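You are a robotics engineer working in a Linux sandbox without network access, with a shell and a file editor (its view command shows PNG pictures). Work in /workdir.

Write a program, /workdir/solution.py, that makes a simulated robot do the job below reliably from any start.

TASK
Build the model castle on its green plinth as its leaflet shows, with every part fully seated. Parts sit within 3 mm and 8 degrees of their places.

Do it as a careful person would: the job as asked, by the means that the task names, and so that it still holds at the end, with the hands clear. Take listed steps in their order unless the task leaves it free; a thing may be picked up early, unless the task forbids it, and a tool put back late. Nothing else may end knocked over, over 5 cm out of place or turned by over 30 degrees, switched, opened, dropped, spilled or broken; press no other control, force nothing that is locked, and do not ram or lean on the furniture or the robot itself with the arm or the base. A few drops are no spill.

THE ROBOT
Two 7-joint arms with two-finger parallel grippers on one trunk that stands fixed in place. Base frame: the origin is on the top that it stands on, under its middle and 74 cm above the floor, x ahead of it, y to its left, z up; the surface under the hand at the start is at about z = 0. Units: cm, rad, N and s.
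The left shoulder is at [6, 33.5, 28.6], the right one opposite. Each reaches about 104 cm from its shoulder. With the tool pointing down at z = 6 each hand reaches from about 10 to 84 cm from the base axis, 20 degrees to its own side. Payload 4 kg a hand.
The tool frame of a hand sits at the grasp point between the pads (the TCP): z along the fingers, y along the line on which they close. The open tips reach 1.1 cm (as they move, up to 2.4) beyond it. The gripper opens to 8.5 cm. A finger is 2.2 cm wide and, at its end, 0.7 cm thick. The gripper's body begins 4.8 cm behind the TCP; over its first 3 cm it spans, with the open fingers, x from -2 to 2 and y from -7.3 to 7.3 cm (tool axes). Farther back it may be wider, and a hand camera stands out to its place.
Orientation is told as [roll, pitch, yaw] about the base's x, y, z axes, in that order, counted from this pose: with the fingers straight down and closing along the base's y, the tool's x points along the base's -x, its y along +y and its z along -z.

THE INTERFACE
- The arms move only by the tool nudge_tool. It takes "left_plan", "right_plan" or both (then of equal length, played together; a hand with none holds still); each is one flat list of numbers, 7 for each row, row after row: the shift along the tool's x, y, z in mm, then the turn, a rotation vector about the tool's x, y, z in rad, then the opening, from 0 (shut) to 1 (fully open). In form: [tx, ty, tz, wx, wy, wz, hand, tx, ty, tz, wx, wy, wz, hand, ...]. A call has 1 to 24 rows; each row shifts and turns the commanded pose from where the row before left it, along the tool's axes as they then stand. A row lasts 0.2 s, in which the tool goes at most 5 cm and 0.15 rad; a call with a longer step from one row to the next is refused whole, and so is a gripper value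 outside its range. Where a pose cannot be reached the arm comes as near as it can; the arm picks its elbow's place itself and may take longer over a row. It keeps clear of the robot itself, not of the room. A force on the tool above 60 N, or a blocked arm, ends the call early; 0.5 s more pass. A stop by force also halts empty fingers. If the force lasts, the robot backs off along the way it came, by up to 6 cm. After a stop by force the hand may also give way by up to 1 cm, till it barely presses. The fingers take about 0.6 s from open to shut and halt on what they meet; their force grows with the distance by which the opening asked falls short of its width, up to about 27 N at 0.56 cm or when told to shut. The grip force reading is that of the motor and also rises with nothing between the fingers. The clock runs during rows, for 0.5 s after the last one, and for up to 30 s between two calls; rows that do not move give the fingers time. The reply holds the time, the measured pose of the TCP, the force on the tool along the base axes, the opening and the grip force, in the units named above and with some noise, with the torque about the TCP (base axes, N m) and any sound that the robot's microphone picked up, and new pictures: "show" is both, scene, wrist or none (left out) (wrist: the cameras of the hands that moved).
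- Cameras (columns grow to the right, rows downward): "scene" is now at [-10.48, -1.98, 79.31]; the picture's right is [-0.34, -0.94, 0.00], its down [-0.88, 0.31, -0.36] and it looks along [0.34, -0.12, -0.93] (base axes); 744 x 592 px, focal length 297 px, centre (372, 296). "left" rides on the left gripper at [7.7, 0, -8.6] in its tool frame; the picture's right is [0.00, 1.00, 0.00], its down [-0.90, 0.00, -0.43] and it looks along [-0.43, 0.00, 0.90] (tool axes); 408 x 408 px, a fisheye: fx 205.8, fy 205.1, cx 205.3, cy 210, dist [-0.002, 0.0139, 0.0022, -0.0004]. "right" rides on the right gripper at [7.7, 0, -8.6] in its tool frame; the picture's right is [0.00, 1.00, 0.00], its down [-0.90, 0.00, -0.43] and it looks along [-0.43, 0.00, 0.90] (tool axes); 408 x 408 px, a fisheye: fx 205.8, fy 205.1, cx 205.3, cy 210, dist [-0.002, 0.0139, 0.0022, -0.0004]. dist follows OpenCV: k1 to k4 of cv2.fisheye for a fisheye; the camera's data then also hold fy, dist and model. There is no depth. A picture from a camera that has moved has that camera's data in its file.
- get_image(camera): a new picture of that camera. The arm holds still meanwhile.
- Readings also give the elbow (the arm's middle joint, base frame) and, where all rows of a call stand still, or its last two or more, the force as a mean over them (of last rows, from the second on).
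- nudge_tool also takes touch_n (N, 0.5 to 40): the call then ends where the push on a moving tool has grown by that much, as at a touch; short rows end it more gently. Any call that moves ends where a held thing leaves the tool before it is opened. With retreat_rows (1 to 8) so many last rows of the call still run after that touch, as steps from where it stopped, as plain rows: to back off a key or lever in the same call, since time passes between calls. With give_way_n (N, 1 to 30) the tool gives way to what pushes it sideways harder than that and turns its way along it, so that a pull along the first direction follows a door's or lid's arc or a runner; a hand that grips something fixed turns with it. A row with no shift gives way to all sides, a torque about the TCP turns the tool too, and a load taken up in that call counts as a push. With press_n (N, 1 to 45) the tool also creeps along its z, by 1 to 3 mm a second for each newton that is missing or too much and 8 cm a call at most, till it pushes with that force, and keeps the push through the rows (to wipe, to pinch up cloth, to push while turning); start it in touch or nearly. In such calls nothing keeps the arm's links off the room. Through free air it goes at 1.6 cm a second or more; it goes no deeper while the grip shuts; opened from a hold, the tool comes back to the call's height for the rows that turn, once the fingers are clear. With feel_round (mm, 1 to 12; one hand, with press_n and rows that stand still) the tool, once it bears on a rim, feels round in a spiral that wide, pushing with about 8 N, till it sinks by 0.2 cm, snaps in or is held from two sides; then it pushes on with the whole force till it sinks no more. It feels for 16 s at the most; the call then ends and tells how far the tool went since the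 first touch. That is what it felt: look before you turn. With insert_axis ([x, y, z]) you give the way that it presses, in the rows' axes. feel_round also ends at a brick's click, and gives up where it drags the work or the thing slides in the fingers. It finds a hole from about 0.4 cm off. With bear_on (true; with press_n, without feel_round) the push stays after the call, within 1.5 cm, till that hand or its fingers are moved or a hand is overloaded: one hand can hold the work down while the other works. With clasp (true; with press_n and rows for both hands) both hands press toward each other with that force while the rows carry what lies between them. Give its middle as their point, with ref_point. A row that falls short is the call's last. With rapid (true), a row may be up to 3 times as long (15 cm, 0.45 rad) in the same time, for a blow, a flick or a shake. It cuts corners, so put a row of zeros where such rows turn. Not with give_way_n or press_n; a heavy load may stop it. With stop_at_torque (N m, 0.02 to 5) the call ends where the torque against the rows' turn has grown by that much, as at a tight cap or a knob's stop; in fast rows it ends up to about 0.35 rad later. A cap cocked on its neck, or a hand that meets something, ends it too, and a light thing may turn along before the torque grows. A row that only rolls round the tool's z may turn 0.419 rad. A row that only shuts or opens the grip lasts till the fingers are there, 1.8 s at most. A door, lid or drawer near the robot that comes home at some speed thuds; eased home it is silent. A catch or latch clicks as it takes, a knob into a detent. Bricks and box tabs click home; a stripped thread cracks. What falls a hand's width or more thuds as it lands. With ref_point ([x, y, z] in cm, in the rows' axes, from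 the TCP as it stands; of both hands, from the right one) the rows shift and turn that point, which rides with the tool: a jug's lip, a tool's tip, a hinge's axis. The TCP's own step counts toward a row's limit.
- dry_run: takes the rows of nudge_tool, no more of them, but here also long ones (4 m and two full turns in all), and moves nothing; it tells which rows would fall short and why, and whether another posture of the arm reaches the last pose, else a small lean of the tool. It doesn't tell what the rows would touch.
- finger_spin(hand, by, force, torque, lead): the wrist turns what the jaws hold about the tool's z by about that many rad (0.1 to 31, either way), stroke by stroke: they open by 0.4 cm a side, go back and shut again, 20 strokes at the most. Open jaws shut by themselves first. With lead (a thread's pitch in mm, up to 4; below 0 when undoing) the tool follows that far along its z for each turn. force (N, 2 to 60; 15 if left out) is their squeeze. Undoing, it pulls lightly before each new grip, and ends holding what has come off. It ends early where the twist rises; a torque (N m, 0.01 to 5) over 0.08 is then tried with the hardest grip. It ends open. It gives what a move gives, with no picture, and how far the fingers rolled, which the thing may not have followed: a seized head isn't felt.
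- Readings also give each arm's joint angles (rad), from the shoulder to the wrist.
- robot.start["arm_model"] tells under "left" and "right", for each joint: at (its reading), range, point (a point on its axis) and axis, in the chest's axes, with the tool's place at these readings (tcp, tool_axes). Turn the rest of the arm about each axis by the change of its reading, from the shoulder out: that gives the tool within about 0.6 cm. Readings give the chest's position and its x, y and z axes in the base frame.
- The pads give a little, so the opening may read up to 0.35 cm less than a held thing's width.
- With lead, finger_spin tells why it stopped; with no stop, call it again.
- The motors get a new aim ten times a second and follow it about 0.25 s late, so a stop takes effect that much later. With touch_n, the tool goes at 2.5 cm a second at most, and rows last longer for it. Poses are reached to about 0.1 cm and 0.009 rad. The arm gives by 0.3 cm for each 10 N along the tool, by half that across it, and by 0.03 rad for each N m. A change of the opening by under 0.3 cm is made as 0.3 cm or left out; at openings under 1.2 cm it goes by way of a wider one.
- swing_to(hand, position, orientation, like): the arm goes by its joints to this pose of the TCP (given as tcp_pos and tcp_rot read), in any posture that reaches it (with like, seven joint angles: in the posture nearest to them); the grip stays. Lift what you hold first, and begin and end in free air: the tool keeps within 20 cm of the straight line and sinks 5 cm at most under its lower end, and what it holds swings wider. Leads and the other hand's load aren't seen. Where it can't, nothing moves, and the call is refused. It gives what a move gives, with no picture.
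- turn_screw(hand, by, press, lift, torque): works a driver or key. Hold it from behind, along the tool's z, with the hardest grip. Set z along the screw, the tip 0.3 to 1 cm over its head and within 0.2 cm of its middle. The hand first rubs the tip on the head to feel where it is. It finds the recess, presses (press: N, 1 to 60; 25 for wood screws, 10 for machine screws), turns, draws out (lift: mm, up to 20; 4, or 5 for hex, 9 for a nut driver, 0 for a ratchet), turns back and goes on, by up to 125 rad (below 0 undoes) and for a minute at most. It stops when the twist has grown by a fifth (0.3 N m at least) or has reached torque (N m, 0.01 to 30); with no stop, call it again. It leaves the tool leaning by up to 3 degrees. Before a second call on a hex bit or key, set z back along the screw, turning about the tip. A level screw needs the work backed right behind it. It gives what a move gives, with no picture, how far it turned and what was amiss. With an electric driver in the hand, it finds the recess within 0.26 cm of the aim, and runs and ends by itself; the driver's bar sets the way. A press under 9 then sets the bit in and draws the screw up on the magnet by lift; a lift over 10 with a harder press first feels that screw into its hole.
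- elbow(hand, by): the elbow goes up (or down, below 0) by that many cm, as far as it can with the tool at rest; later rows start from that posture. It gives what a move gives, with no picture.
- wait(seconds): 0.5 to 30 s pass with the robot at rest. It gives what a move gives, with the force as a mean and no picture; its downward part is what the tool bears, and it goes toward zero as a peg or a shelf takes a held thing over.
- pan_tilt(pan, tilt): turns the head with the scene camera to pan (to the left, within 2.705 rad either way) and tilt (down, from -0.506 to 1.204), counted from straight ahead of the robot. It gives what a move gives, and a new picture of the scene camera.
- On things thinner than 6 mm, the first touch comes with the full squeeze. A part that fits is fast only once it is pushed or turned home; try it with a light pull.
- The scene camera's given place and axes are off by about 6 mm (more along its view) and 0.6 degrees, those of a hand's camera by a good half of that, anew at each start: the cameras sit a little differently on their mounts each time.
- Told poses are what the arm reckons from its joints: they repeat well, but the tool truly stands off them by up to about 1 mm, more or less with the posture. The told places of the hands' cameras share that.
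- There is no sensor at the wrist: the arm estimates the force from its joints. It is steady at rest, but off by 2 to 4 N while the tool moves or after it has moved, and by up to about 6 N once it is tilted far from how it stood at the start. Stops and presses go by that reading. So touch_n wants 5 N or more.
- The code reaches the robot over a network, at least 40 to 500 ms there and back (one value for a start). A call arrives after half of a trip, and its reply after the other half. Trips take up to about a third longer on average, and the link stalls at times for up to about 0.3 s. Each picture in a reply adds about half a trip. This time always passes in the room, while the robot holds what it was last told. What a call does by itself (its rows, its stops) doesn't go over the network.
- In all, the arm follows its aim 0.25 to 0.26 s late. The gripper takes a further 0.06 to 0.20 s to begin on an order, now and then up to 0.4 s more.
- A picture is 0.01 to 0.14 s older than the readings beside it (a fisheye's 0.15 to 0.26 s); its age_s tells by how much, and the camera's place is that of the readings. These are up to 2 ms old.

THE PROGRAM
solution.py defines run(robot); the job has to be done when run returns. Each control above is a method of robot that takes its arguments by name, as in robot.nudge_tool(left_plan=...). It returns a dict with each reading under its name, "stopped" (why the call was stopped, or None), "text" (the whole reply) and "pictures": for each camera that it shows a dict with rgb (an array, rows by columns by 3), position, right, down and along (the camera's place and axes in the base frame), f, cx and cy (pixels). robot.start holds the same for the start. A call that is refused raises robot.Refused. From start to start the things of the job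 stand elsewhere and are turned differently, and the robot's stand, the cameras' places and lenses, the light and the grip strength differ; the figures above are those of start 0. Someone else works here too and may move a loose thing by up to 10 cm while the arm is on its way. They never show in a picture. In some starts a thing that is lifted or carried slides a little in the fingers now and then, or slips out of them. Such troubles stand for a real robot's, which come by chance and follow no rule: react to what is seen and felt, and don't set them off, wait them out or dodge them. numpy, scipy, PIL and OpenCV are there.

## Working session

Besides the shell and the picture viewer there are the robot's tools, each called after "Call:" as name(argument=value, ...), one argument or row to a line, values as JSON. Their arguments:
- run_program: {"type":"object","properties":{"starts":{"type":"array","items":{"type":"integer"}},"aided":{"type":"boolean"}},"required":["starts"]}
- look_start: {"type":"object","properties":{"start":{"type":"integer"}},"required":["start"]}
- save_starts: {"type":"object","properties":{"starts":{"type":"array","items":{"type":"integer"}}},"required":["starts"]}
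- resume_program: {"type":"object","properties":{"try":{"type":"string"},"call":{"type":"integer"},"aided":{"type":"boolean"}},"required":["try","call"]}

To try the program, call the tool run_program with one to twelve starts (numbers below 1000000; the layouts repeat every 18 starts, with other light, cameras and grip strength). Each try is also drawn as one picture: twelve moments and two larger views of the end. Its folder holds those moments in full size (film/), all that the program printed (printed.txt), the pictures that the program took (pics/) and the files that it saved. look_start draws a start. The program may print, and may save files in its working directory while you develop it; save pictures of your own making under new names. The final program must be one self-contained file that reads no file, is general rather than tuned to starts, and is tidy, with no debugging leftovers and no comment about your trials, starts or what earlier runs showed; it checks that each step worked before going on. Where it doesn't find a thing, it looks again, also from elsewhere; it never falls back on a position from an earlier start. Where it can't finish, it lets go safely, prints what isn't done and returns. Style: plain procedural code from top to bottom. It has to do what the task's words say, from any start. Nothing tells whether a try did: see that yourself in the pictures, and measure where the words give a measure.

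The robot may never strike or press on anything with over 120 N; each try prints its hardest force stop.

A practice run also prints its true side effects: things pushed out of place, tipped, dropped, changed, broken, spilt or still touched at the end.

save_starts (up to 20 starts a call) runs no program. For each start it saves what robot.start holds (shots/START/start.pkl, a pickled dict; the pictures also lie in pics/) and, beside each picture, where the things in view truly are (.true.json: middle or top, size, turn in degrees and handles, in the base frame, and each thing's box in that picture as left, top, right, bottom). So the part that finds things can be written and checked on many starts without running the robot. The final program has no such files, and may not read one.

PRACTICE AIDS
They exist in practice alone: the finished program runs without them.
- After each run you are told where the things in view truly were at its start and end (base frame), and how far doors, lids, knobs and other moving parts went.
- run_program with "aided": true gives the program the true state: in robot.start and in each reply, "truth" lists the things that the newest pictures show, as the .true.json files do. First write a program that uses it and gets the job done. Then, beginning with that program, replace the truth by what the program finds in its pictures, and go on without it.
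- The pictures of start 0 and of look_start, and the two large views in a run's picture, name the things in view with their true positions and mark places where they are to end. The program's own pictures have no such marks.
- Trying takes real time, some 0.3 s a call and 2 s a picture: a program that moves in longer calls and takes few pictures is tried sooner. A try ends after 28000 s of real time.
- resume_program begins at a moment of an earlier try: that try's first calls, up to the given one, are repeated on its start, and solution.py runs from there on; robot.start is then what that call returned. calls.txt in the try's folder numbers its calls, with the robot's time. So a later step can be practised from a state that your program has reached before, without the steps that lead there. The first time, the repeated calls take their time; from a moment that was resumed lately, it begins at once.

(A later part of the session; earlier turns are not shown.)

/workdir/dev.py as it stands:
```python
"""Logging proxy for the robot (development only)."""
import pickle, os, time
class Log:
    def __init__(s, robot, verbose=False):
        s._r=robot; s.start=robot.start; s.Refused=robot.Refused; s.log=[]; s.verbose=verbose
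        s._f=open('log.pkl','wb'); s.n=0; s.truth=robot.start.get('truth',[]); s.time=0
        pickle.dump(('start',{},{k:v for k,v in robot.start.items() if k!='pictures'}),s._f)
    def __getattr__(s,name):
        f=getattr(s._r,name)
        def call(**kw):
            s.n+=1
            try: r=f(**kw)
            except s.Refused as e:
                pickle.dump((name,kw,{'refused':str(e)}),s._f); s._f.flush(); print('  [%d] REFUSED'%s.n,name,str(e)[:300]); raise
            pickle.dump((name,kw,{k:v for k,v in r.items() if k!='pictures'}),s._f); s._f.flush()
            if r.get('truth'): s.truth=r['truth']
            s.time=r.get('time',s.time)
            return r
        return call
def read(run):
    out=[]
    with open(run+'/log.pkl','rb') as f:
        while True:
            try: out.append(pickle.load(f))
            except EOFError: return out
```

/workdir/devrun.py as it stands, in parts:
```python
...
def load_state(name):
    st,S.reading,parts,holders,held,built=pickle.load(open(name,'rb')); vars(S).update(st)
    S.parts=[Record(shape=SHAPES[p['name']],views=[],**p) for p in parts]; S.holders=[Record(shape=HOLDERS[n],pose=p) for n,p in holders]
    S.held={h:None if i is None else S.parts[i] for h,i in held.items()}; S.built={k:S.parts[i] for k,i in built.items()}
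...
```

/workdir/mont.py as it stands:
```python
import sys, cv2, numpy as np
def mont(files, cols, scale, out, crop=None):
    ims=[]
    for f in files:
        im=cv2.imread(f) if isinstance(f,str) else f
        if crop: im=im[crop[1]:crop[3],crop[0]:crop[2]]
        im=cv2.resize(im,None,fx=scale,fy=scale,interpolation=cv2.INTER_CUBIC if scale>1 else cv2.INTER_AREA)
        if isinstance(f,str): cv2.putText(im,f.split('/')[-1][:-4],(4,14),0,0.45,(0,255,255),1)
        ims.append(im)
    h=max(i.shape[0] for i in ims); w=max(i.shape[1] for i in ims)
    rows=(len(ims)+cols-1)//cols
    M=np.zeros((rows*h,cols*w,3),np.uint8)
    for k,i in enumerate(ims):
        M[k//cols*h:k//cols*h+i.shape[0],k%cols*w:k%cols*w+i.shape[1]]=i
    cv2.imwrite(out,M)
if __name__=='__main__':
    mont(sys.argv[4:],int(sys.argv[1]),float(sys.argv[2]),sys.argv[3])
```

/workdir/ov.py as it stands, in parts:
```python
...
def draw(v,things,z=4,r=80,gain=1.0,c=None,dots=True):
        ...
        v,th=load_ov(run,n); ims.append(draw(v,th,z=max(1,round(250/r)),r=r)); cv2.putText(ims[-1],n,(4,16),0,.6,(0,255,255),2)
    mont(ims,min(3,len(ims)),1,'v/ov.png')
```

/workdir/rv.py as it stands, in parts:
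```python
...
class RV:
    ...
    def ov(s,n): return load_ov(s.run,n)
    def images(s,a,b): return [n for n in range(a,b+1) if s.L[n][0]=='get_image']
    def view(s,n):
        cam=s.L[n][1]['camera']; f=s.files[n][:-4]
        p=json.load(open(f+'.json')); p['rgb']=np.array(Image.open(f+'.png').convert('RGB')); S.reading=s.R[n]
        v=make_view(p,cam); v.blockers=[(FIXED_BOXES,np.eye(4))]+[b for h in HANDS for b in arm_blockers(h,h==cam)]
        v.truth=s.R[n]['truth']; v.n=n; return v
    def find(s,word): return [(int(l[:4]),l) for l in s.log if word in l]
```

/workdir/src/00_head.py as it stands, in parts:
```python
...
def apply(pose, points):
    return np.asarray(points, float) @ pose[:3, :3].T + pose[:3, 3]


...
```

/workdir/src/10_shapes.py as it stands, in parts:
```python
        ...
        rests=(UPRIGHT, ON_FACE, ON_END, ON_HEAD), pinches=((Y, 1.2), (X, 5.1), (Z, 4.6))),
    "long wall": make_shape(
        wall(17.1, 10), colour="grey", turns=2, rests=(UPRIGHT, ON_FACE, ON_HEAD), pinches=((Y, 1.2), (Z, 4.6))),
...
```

```bash
cd /workdir; sed -n '/STEP 12/,/STEP 13/p' runs/020_start44/dbg.txt | cut -c1-130 | grep -v "recheck" | head -24; python3 - <<'E'
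import dev,numpy as np
L=dev.read('runs/020_start44')
for n in range(340,364):
    name,kw,r=L[n]
    if name!='get_image': print(n,name,r.get('left_tcp_pos'),r.get('left_tcp_rot'),np.round(r.get('left_joint angles',0),1),r.get('stopped'),'reach' in r.get('text',''))
E
```

```text
 332  953 | STEP 12 roof
 339  974 | inspected roof 3 0.99 0.69 [0.038 -0.038 0.011] T[0.13 -0.09 0.00] yaw+0 tilt 0/0
 339  976 | pick left place 4.80 0.78 0.60 0.26 0.26
 342  981 | before grip 0.68 0.93 [-0.18 -0.14 -0.00] T[-0.05 -0.23 -0.00] yaw+0 tilt 0/0 <ov52>
 345  987 | closed 0.05 False 4.80 4.80 (2.90 -1.00 0.00)
 346  990 | action place
 349 1005 | swing left [2.75 -0.25 2.06 1.87 0.24 1.16 -0.23]
 350 1006 | TROUBLE the left hand did not get there: no way
 350 1006 | action place
 351 1008 | swing left [2.75 -0.24 2.06 1.87 0.24 1.16 -0.23]
 352 1009 | TROUBLE the left hand did not get there: no way
 352 1009 | action place
 353 1011 | swing left [2.74 -0.24 2.05 1.88 0.23 1.15 -0.21]
 354 1011 | TROUBLE the left hand did not get there: no way
 354 1011 | action place
 355 1013 | swing left [2.76 -0.25 2.06 1.87 0.24 1.16 -0.24]
 356 1014 | TROUBLE the left hand did not get there: no way
 356 1014 | action place
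 357 1016 | swing left [2.75 -0.25 2.06 1.87 0.24 1.16 -0.23]
 358 1017 | TROUBLE the left hand did not get there: no way
 358 1017 | action place
 359 1019 | swing left [2.73 -0.24 2.05 1.88 0.23 1.15 -0.21]
 362 1027 | hold roof 0.53 0.53 0.34 [-0.18 -0.01 -0.01] T[0.03 -0.01 -0.01] yaw+0 tilt 1/0 <ov53>
 362 1027 | plinth 0.50 [0.023 0.050 -0.000] -2.58
340 nudge_tool [14.97, 59.72, 14.64] [-0.496, 0.115, 0.433] [-0.8  0.7  1.   1.9 -0.6  1.4 -1.5] None False
341 nudge_tool [15.28, 52.74, 8.31] [0.0, 0.26, 0.529] [-0.2  0.6  1.1  2.4 -0.6  0.8 -1.9] None False
343 nudge_tool [14.92, 52.54, 7.25] [0.0, 0.265, 0.529] [-0.2  0.7  1.1  2.4 -0.6  0.7 -1.9] None False
344 nudge_tool [13.97, 52.02, 3.45] [-0.002, 0.258, 0.522] [-0.3  0.7  0.9  2.4 -0.8  0.6 -1.7] None False
345 nudge_tool [14.05, 51.99, 3.46] [-0.002, 0.258, 0.52] [-0.3  0.7  0.9  2.4 -0.8  0.6 -1.7] None False
346 nudge_tool [14.02, 51.98, 8.5] [-0.002, 0.258, 0.52] [-0.2  0.6  1.2  2.4 -0.6  0.8 -1.9] None False
347 nudge_tool [28.36, 27.48, 24.07] [-0.035, -0.084, -2.239] [ 2.   0.2  2.1  2.2 -0.3  1.2 -0.6] None False
348 nudge_tool [35.8, 14.67, 26.17] [0.0, 0.005, 2.595] [ 2.6 -0.4  1.8  1.9  0.4  1.2 -0.4] None False
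349 elbow [35.79, 14.71, 26.14] [-0.002, 0.0, 2.595] [ 2.8 -0.2  2.1  1.9  0.2  1.2 -0.2] None True
350 swing_to None None 0 None False
351 nudge_tool [35.68, 14.66, 26.21] [-0.002, 0.0, 2.594] [ 2.8 -0.2  2.1  1.9  0.2  1.2 -0.2] None False
352 swing_to None None 0 None False
353 nudge_tool [35.73, 14.69, 26.16] [0.003, 0.005, 2.585] [ 2.7 -0.2  2.1  1.9  0.2  1.2 -0.2] None False
354 swing_to None None 0 None False
355 nudge_tool [35.77, 14.58, 26.12] [-0.001, 0.0, 2.595] [ 2.8 -0.3  2.1  1.9  0.2  1.2 -0.2] None False
356 swing_to None None 0 None False
357 nudge_tool [35.68, 14.63, 26.2] [-0.001, 0.0, 2.594] [ 2.8 -0.2  2.1  1.9  0.2  1.2 -0.2] None False
358 swing_to None None 0 None False
359 nudge_tool [35.67, 14.65, 26.19] [0.004, 0.005, 2.584] [ 2.7 -0.2  2.   1.9  0.2  1.2 -0.2] None False
360 swing_to None None 0 None False
361 nudge_tool [21.75, 8.33, 18.39] [-0.001, 0.253, 0.264] [ 2.9 -0.8  1.5  2.1  0.6  1.2  1.2] None False
363 nudge_tool [21.55, 8.41, 18.47] [-0.004, 0.267, 0.257] [ 2.9 -0.8  1.5  2.1  0.6  1.2  1.2] None False
```

```bash
cd /workdir; sed -n '/STEP 2/,$p' runs/020_start39/dbg.txt | cut -c1-130 | head -6; python3 - <<'E'
from rv import *
r=RV('020_start39'); n,l=r.find('inspected long wall')[0]
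load_state(sorted(glob.glob(r.d+'/state*.pkl'),key=lambda f:int(f.split('state')[1][:-4]))[0])
p=[p for p in S.parts if p.name=='long wall'][0]
print(apply(inv(S.plinth),apply(p.pose,[(x,0.6,z) for x in(-8.55,8.55) for z in (0,4.6)])).round(2), apply(inv(S.plinth),apply(S.leaflet,[(-21,0,0),(21,0,0)])).round(2))
ims=[draw(r.view(m),[(p.shape,p.pose),(LEAFLET,S.leaflet)],z=2,r=150) for m in r.images(n-8,n)[-3:]]
mont(ims[:2],2,1,'v/ov.png')
E
```

```text
  70  302 | STEP 2 long wall
  78  320 | recheck long wall 0.71 0.71 0.50 [0.06 -0.01 0.02] T[-0.07 0.11 0.05] yaw-0 tilt 90/90
  78  320 | inspected long wall 3 0.71 0.51 [0.019 0.001 -0.048] T[-0.05 0.11 0.00] yaw-0 tilt 90/90
  78  322 | TROUBLE the long wall can't be taken
  84  335 | recheck long wall 0.71 0.73 0.52 [0.03 0.01 0.11] T[-0.05 0.11 0.00] yaw-0 tilt 90/90
  84  336 | inspected long wall 3 0.71 0.51 [0.024 -0.004 -0.000] T[-0.02 0.11 0.00] yaw-0 tilt 90/90
[[25.25 18.53 -1.06]
 [25.28 23.13 -1.06]
 [ 8.15 18.65 -1.06]
 [ 8.19 23.25 -1.06]] [[-20.33  23.86  -1.68]
 [ 21.65  25.18  -2.02]]
```

View /workdir/v/ov.png

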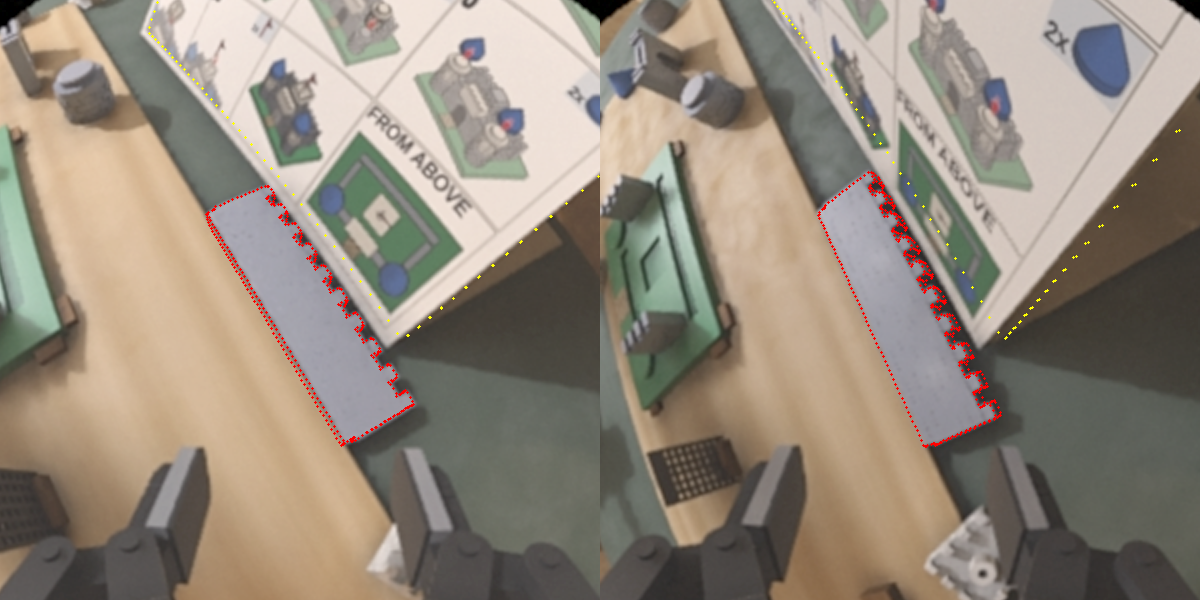

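```bash
cd /workdir && wc -l src/*.py
```

```text
   90 src/00_head.py
  184 src/10_shapes.py
  195 src/20_edges.py
  311 src/30_finding.py
  366 src/40_arm.py
  105 src/50_looking.py
  214 src/60_planning.py
  414 src/70_handling.py
  150 src/90_main.py
 2029 total
```

```bash
cd /workdir && cat src/00_head.py src/10_shapes.py
```

```text
"""Builds the model castle on its plinth, step by step as the leaflet shows.

Lengths are in cm, angles in rad, poses are 4 x 4 matrices in the base frame.
"""
from collections import Counter
from contextlib import suppress
from functools import cache
from itertools import islice, product
from types import SimpleNamespace as Record

import cv2
import numpy as np
from scipy import ndimage
from scipy.optimize import LinearConstraint, linprog, milp
from scipy.spatial import cKDTree
from scipy.spatial.transform import Rotation

HANDS = ("left", "right")
OTHER = {"left": "right", "right": "left"}
SIDE = {"left": 1, "right": -1}
UP = np.array([0.0, 0.0, 1.0])

S = Record()  # the robot and all that is known about the room


class Trouble(Exception):
    """A step did not go as planned."""


# ---------------------------------------------------------------- poses

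def shift(x=0.0, y=0.0, z=0.0):
    pose = np.eye(4)
    pose[:3, 3] = x, y, z
    return pose


def turn(x=0.0, y=0.0, z=0.0):
    pose = np.eye(4)
    pose[:3, :3] = cv2.Rodrigues(np.array([x, y, z], float))[0]
    return pose


def frame(x_axis, y_axis, z_axis, origin):
    pose = np.eye(4)
    pose[:3] = np.array([x_axis, y_axis, z_axis, origin]).T
    return pose


def inv(pose):
    return frame(*pose[:3, :3], -pose[:3, 3] @ pose[:3, :3])


def apply(pose, points):
    return np.asarray(points, float) @ pose[:3, :3].T + pose[:3, 3]


def rotvec(pose):
    return Rotation.from_matrix(pose[:3, :3]).as_rotvec()


def norm(vectors):
    return np.linalg.norm(vectors, axis=-1)


def unit(vectors):
    return vectors / (norm(vectors)[..., None] + 1e-12)


def wrap(angle, period=2 * np.pi):
    return (angle + period / 2) % period - period / 2


def swing(a, b):
    """The rotation vector of the shortest turn from direction a to direction b."""
    axis = np.cross(a, b)
    if norm(axis) < 1e-6 and a @ b < 0:
        axis = np.cross(a, [0.6, 0.7, 0.4]) * 1e-6
    return unit(axis) * np.arctan2(norm(axis), a @ b)


def turned(pose, vector):
    """The pose turned about its own origin by a rotation vector in base axes."""
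    return shift(*pose[:3, 3]) @ turn(*vector) @ shift(*-pose[:3, 3]) @ pose


def pointing_down(position, yaw=0.0):
    return shift(*position) @ turn(z=yaw) @ turn(y=np.pi)


# ---------------------------------------------------------------- shapes
# A shape is made of solids that are added or cut away in turn. Its origin is the middle of its
# underside. A solid is a square or round column, given by its levels: (z, length, width).

VOXEL = 0.1


def column(*levels, at=(0, 0), round=False, cut=False, pose=np.eye(4)):
    return Record(levels=np.array(levels, float), pose=shift(*at) @ pose, round=round, cut=cut)


def block(length, width, bottom, top, **options):
    return column((bottom, length, width), (top, length, width), **options)


def drum(*levels, **options):
    return column(*[(z, diameter, diameter) for z, diameter in levels], round=True, **options)


def merlons(places, length, width, bottom, rows=(0,), height=0.6):
    return [block(length, width, bottom, bottom + height, at=(x, y)) for x in places for y in rows]


def inside(solids, points):
    result = np.zeros(points.shape[:-1], bool)
    for solid in solids:
        x, y, z = np.moveaxis(apply(inv(solid.pose), points), -1, 0)
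        heights, lengths, widths = solid.levels.T
        u, v = 2 * x / np.interp(z, heights, lengths), 2 * y / np.interp(z, heights, widths)
        within = np.hypot(u, v) if solid.round else np.maximum(abs(u), abs(v))
        result[(within < 1) & (z > heights[0]) & (z < heights[-1])] = not solid.cut
    return result


def sharp_edges(solids, step):
    """Points along the real edges of a shape, with each edge's direction and its way out."""
    ends = []
    for solid in solids:
        if solid.round:
            angles = np.linspace(0, 2 * np.pi, max(8, int(np.pi * solid.levels[:, 1].max() / step)) + 1)
            outline = np.c_[np.cos(angles), np.sin(angles)] / (1 + np.cos(angles[1] / 2)) * 2
        else:
            outline = np.array([(1, 1), (-1, 1), (-1, -1), (1, -1), (1, 1)])
        rings = [apply(solid.pose, np.c_[outline * size / 2, np.full(len(outline), z)]) for z, *size in solid.levels]
        ends += [pair for ring in rings for pair in zip(ring, ring[1:])]
        if not solid.round:
            ends += [pair for low, high in zip(rings, rings[1:]) for pair in zip(low[1:], high[1:])]
    points, along = [], []
    for a, b in ends:
        if norm(b - a) > 0.12:
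            count = max(1, round(norm(b - a) / step))
            points += [a + (b - a) * (k + 0.5) / count for k in range(count)]
            along += [unit(b - a)] * count
    points, along = np.array(points), np.array(along)
    across = unit(np.cross(along, [0.31, 0.52, 0.8]))
    angles = np.linspace(0, 2 * np.pi, 24, endpoint=False)[:, None, None]
    probes = np.cos(angles) * across + np.sin(angles) * np.cross(along, across)
    filled = inside(solids, points + 0.08 * probes)
    share, out = filled.mean(0), -unit((probes * filled[..., None]).sum(0))
    real = (share > 0.05) & (share < 0.95) & (abs(share - 0.5) > 0.07)
    real[[pair[1] for pair in cKDTree(points).query_pairs(0.03)]] = False
    return points[real], along[real], out[real]


def round_sides(solids, step):
    """Heights on the round solids that stand on the shape's axis, with radius and its slope."""
    sides = []
    for solid in solids:
        if solid.round and not solid.cut and np.allclose(solid.pose, np.eye(4)):
            for (z0, d0, _), (z1, d1, _) in zip(solid.levels, solid.levels[1:]):
                count = round((z1 - z0) / step)
                sides += [(z0 + (z1 - z0) * s, (d0 + (d1 - d0) * s) / 2, (d1 - d0) / (z1 - z0) / 2)
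                          for s in (np.arange(count) + 0.5) / max(count, 1)]
    return np.array(sides).reshape(-1, 3)


def make_shape(solids, step=0.3, **facts):
    corners = np.vstack([apply(s.pose, [(length / 2 * x, width / 2 * y, z) for x in (-1, 1) for y in (-1, 1)])
                         for s in solids if not s.cut for z, length, width in s.levels])
    bounds = np.c_[corners.min(0), corners.max(0)]
    cells = np.stack(np.meshgrid(*[np.arange(a - VOXEL / 2, b + VOXEL, VOXEL) for a, b in bounds], indexing="ij"), -1)
    voxels = inside(solids, cells.astype(np.float32))
    surface = cells[voxels & ~ndimage.binary_erosion(voxels)]
    skin = surface[np.unique(np.round(surface / 0.4), axis=0, return_index=True)[1]]
    edges = sharp_edges(solids, step)
    return Record(solids=solids, bounds=bounds, middle=bounds.mean(1), voxels=voxels, edges=edges,
                  sides=round_sides(solids, step), skin=np.vstack([skin, edges[0]]), **facts)


def wall(length, count):
    merlon = length / (2 * count - 1)
    return [block(length - 0.3, 1.2, 0, 0.6), block(length, 1.2, 0.6, 4.0),
            *merlons(np.linspace(merlon - length, length - merlon, count) / 2, merlon, 1.2, 4.0)]


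def boss(bottom, **options):
    return drum((bottom, 3.1), (bottom + 0.65, 3.1), (bottom + 0.8, 2.8), **options)


ROUND = 24  # the turns that stand for a round part's symmetry
BOARD_MIDDLE, BOARD_SIZE, BOARD_TOP = np.array([0.0, 3.0]), np.array([76.0, 31.0]), 0.9
TABLE_SIZE = np.array([122.0, 84.0])
SHELF_FRONT, SHELF_UNDERSIDE = 20.5, 65.5  # a wall shelf hangs over the table behind the plinth
PLINTH_TOP = 2.2

PLINTH = make_shape([
    block(23, 15, -1.3, 0),
    block(16.88, 1.28, -0.6, 0, at=(0, 5.1), cut=True), block(4.08, 4.08, -0.6, 0, at=(0, 1.2), cut=True),
    block(11.08, 1.68, -0.6, 0, at=(0, -3.6), cut=True),
    *[block(1.28, 4.88, -0.6, 0, at=(x, 1.6), cut=True) for x in (-8, 8)],
    *[boss(0, at=(x, -3.6)) for x in (-8, 8)]], step=0.4)

LEAFLET = make_shape([block(42, 0.1, 0, 30.2)], step=1.0)
LEAFLET_LEAN = 0.468

# The ways in which a part can rest, as turns from upright.
UPRIGHT, ON_FACE, ON_END, ON_HEAD = np.eye(4), turn(x=np.pi / 2), turn(y=np.pi / 2), turn(x=np.pi)
X, Y, Z = range(3)

# turns: how many times a part looks the same in a full turn; pinches: axes and widths to hold it by.
SHAPES = {
    "short wall": make_shape(
        wall(5.1, 4), colour="grey", turns=2,
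        rests=(UPRIGHT, ON_FACE, ON_END, ON_HEAD), pinches=((Y, 1.2), (X, 5.1), (Z, 4.6))),
    "long wall": make_shape(
        wall(17.1, 10), colour="grey", turns=2, rests=(UPRIGHT, ON_FACE, ON_HEAD), pinches=((Y, 1.2), (Z, 4.6))),
    "keep": make_shape(
        [block(4, 4, 0, 7.4), column((7.4, 3, 3), (8.05, 3, 3), (8.2, 2.7, 2.7)),
         *[block(0.4, 0.1, 4.65, 6.15, cut=True, pose=turn(z=k * np.pi / 2) @ shift(y=1.95)) for k in range(4)]],
        colour="grey", turns=4, rests=(UPRIGHT, ON_FACE, ON_HEAD), pinches=((Y, 4.0),)),
    "gate": make_shape(
        [block(11, 1.6, 0, 6), *merlons((-5.17, -3.9, 3.9, 5.17), 0.66, 1.6, 6),
         block(3.3, 1.6, 0, 2.55, cut=True), block(4.3, 0.5, 0, 6, cut=True),
         drum((-0.8, 3.3), (0.8, 3.3), cut=True, pose=shift(z=2.55) @ turn(x=np.pi / 2))],
        colour="grey", turns=2, rests=(UPRIGHT, ON_FACE), pinches=((Y, 1.6), (Z, 6.6))),
    "portcullis": make_shape(
        [block(4.2, 0.4, 0, 7.3), *[block(0.35, 0.4, 0, 0.5, at=(x, 0), cut=True) for x in np.arange(-2.5, 3) * 0.65]],
        colour="black", turns=2, rests=(UPRIGHT, ON_FACE), pinches=((Y, 0.4), (X, 4.2))),
    "gatehouse top": make_shape(
        [block(6.2, 2.6, 0, 2.5), *merlons(np.linspace(-2.77, 2.77, 5), 0.66, 0.5, 2.5, rows=(-1.05, 1.05)),
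         block(6.2, 1.7, 0, 0.8, cut=True), block(4.3, 0.5, 0.8, 2.2, cut=True)],
        colour="white", turns=2, rests=(UPRIGHT, ON_FACE, ON_END, ON_HEAD), pinches=((X, 6.2), (Y, 2.6), (Z, 3.1))),
    "tower foot": make_shape(
        [drum((0, 4.4), (3.6, 4.4)), boss(3.6), drum((0, 3.16), (3, 3.16), cut=True)],
        colour="grey", turns=ROUND, rests=(UPRIGHT, ON_FACE, ON_HEAD), pinches=((Y, 4.4),)),
    "turret": make_shape(
        [drum((0, 4.4), (2.8, 4.4), (3.2, 5), (3.6, 5)), boss(3.6), drum((0, 3.16), (3, 3.16), cut=True)],
        colour="white", turns=ROUND, rests=(UPRIGHT, ON_FACE, ON_HEAD), pinches=((Y, 5.0), (Y, 4.4))),
    "roof": make_shape(
        [drum((0, 4.8), (1, 4.8), (4.2, 0.1)), drum((0, 3.16), (0.9, 3.16), cut=True)],
        colour="blue", turns=ROUND, rests=(UPRIGHT, turn(x=2.2)), pinches=((Y, 4.8),)),
    "battlement": make_shape(
        [block(4.6, 4.6, 0, 1.3), *merlons((-1.97, -0.66, 0.66, 1.97), 0.66, 0.66, 1.3, rows=(-1.97, 1.97)),
         *merlons((-1.97, 1.97), 0.66, 0.66, 1.3, rows=(-0.66, 0.66)), drum((1.3, 1.2), (2.7, 1.2)),
         drum((1.2, 0.6), (2.7, 0.6), cut=True), block(3.1, 3.1, 0, 0.8, cut=True)],
        colour="white", turns=4, rests=(UPRIGHT, ON_FACE, turn(x=2.75)), pinches=((Y, 4.6),)),
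    "flag": make_shape(
        [drum((0, 0.5), (5.3, 0.5)),
         column((0.2, 1.4, 0.1), (2.15, 0.05, 0.1), pose=shift(z=4.3) @ turn(y=np.pi / 2))],
        step=0.2, colour="red", turns=1, rests=(UPRIGHT, ON_FACE), pinches=((Y, 0.5), (X, 0.5))),
}

# Parts that can't stand alone begin in holders.
HOLDERS = {"portcullis": make_shape([block(3.2, 1.6, 0, 1.3)]), "flag": make_shape([block(2.2, 2.2, 0, 1.5)])}

# The leaflet's steps in their order: the part, the earlier step that it goes on (None for the plinth),
# where its underside sits on that, and how far it slides into or over it.
STEPS = [
    ("short wall", None, shift(-8, 1.6, -0.6) @ turn(z=np.pi / 2), 0.6),
    ("short wall", None, shift(8, 1.6, -0.6) @ turn(z=np.pi / 2), 0.6),
    ("long wall", None, shift(0, 5.1, -0.6), 0.6),
    ("keep", None, shift(0, 1.2, -0.6), 0.6),
    ("gate", None, shift(0, -3.6, -0.6), 0.6),
    ("portcullis", 4, shift(), 6.0),
    ("gatehouse top", 4, shift(z=5.2), 2.1),
    ("tower foot", None, shift(-8, -3.6, 0), 0.8),
    ("tower foot", None, shift(8, -3.6, 0), 0.8),
    ("turret", 7, shift(z=3.6), 0.8),
    ("turret", 8, shift(z=3.6), 0.8),
    ("roof", 9, shift(z=3.6), 0.8),
    ("roof", 10, shift(z=3.6), 0.8),
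    ("battlement", 3, shift(z=7.4), 0.8),
    ("flag", 13, shift(z=1.2), 1.5),
]
```

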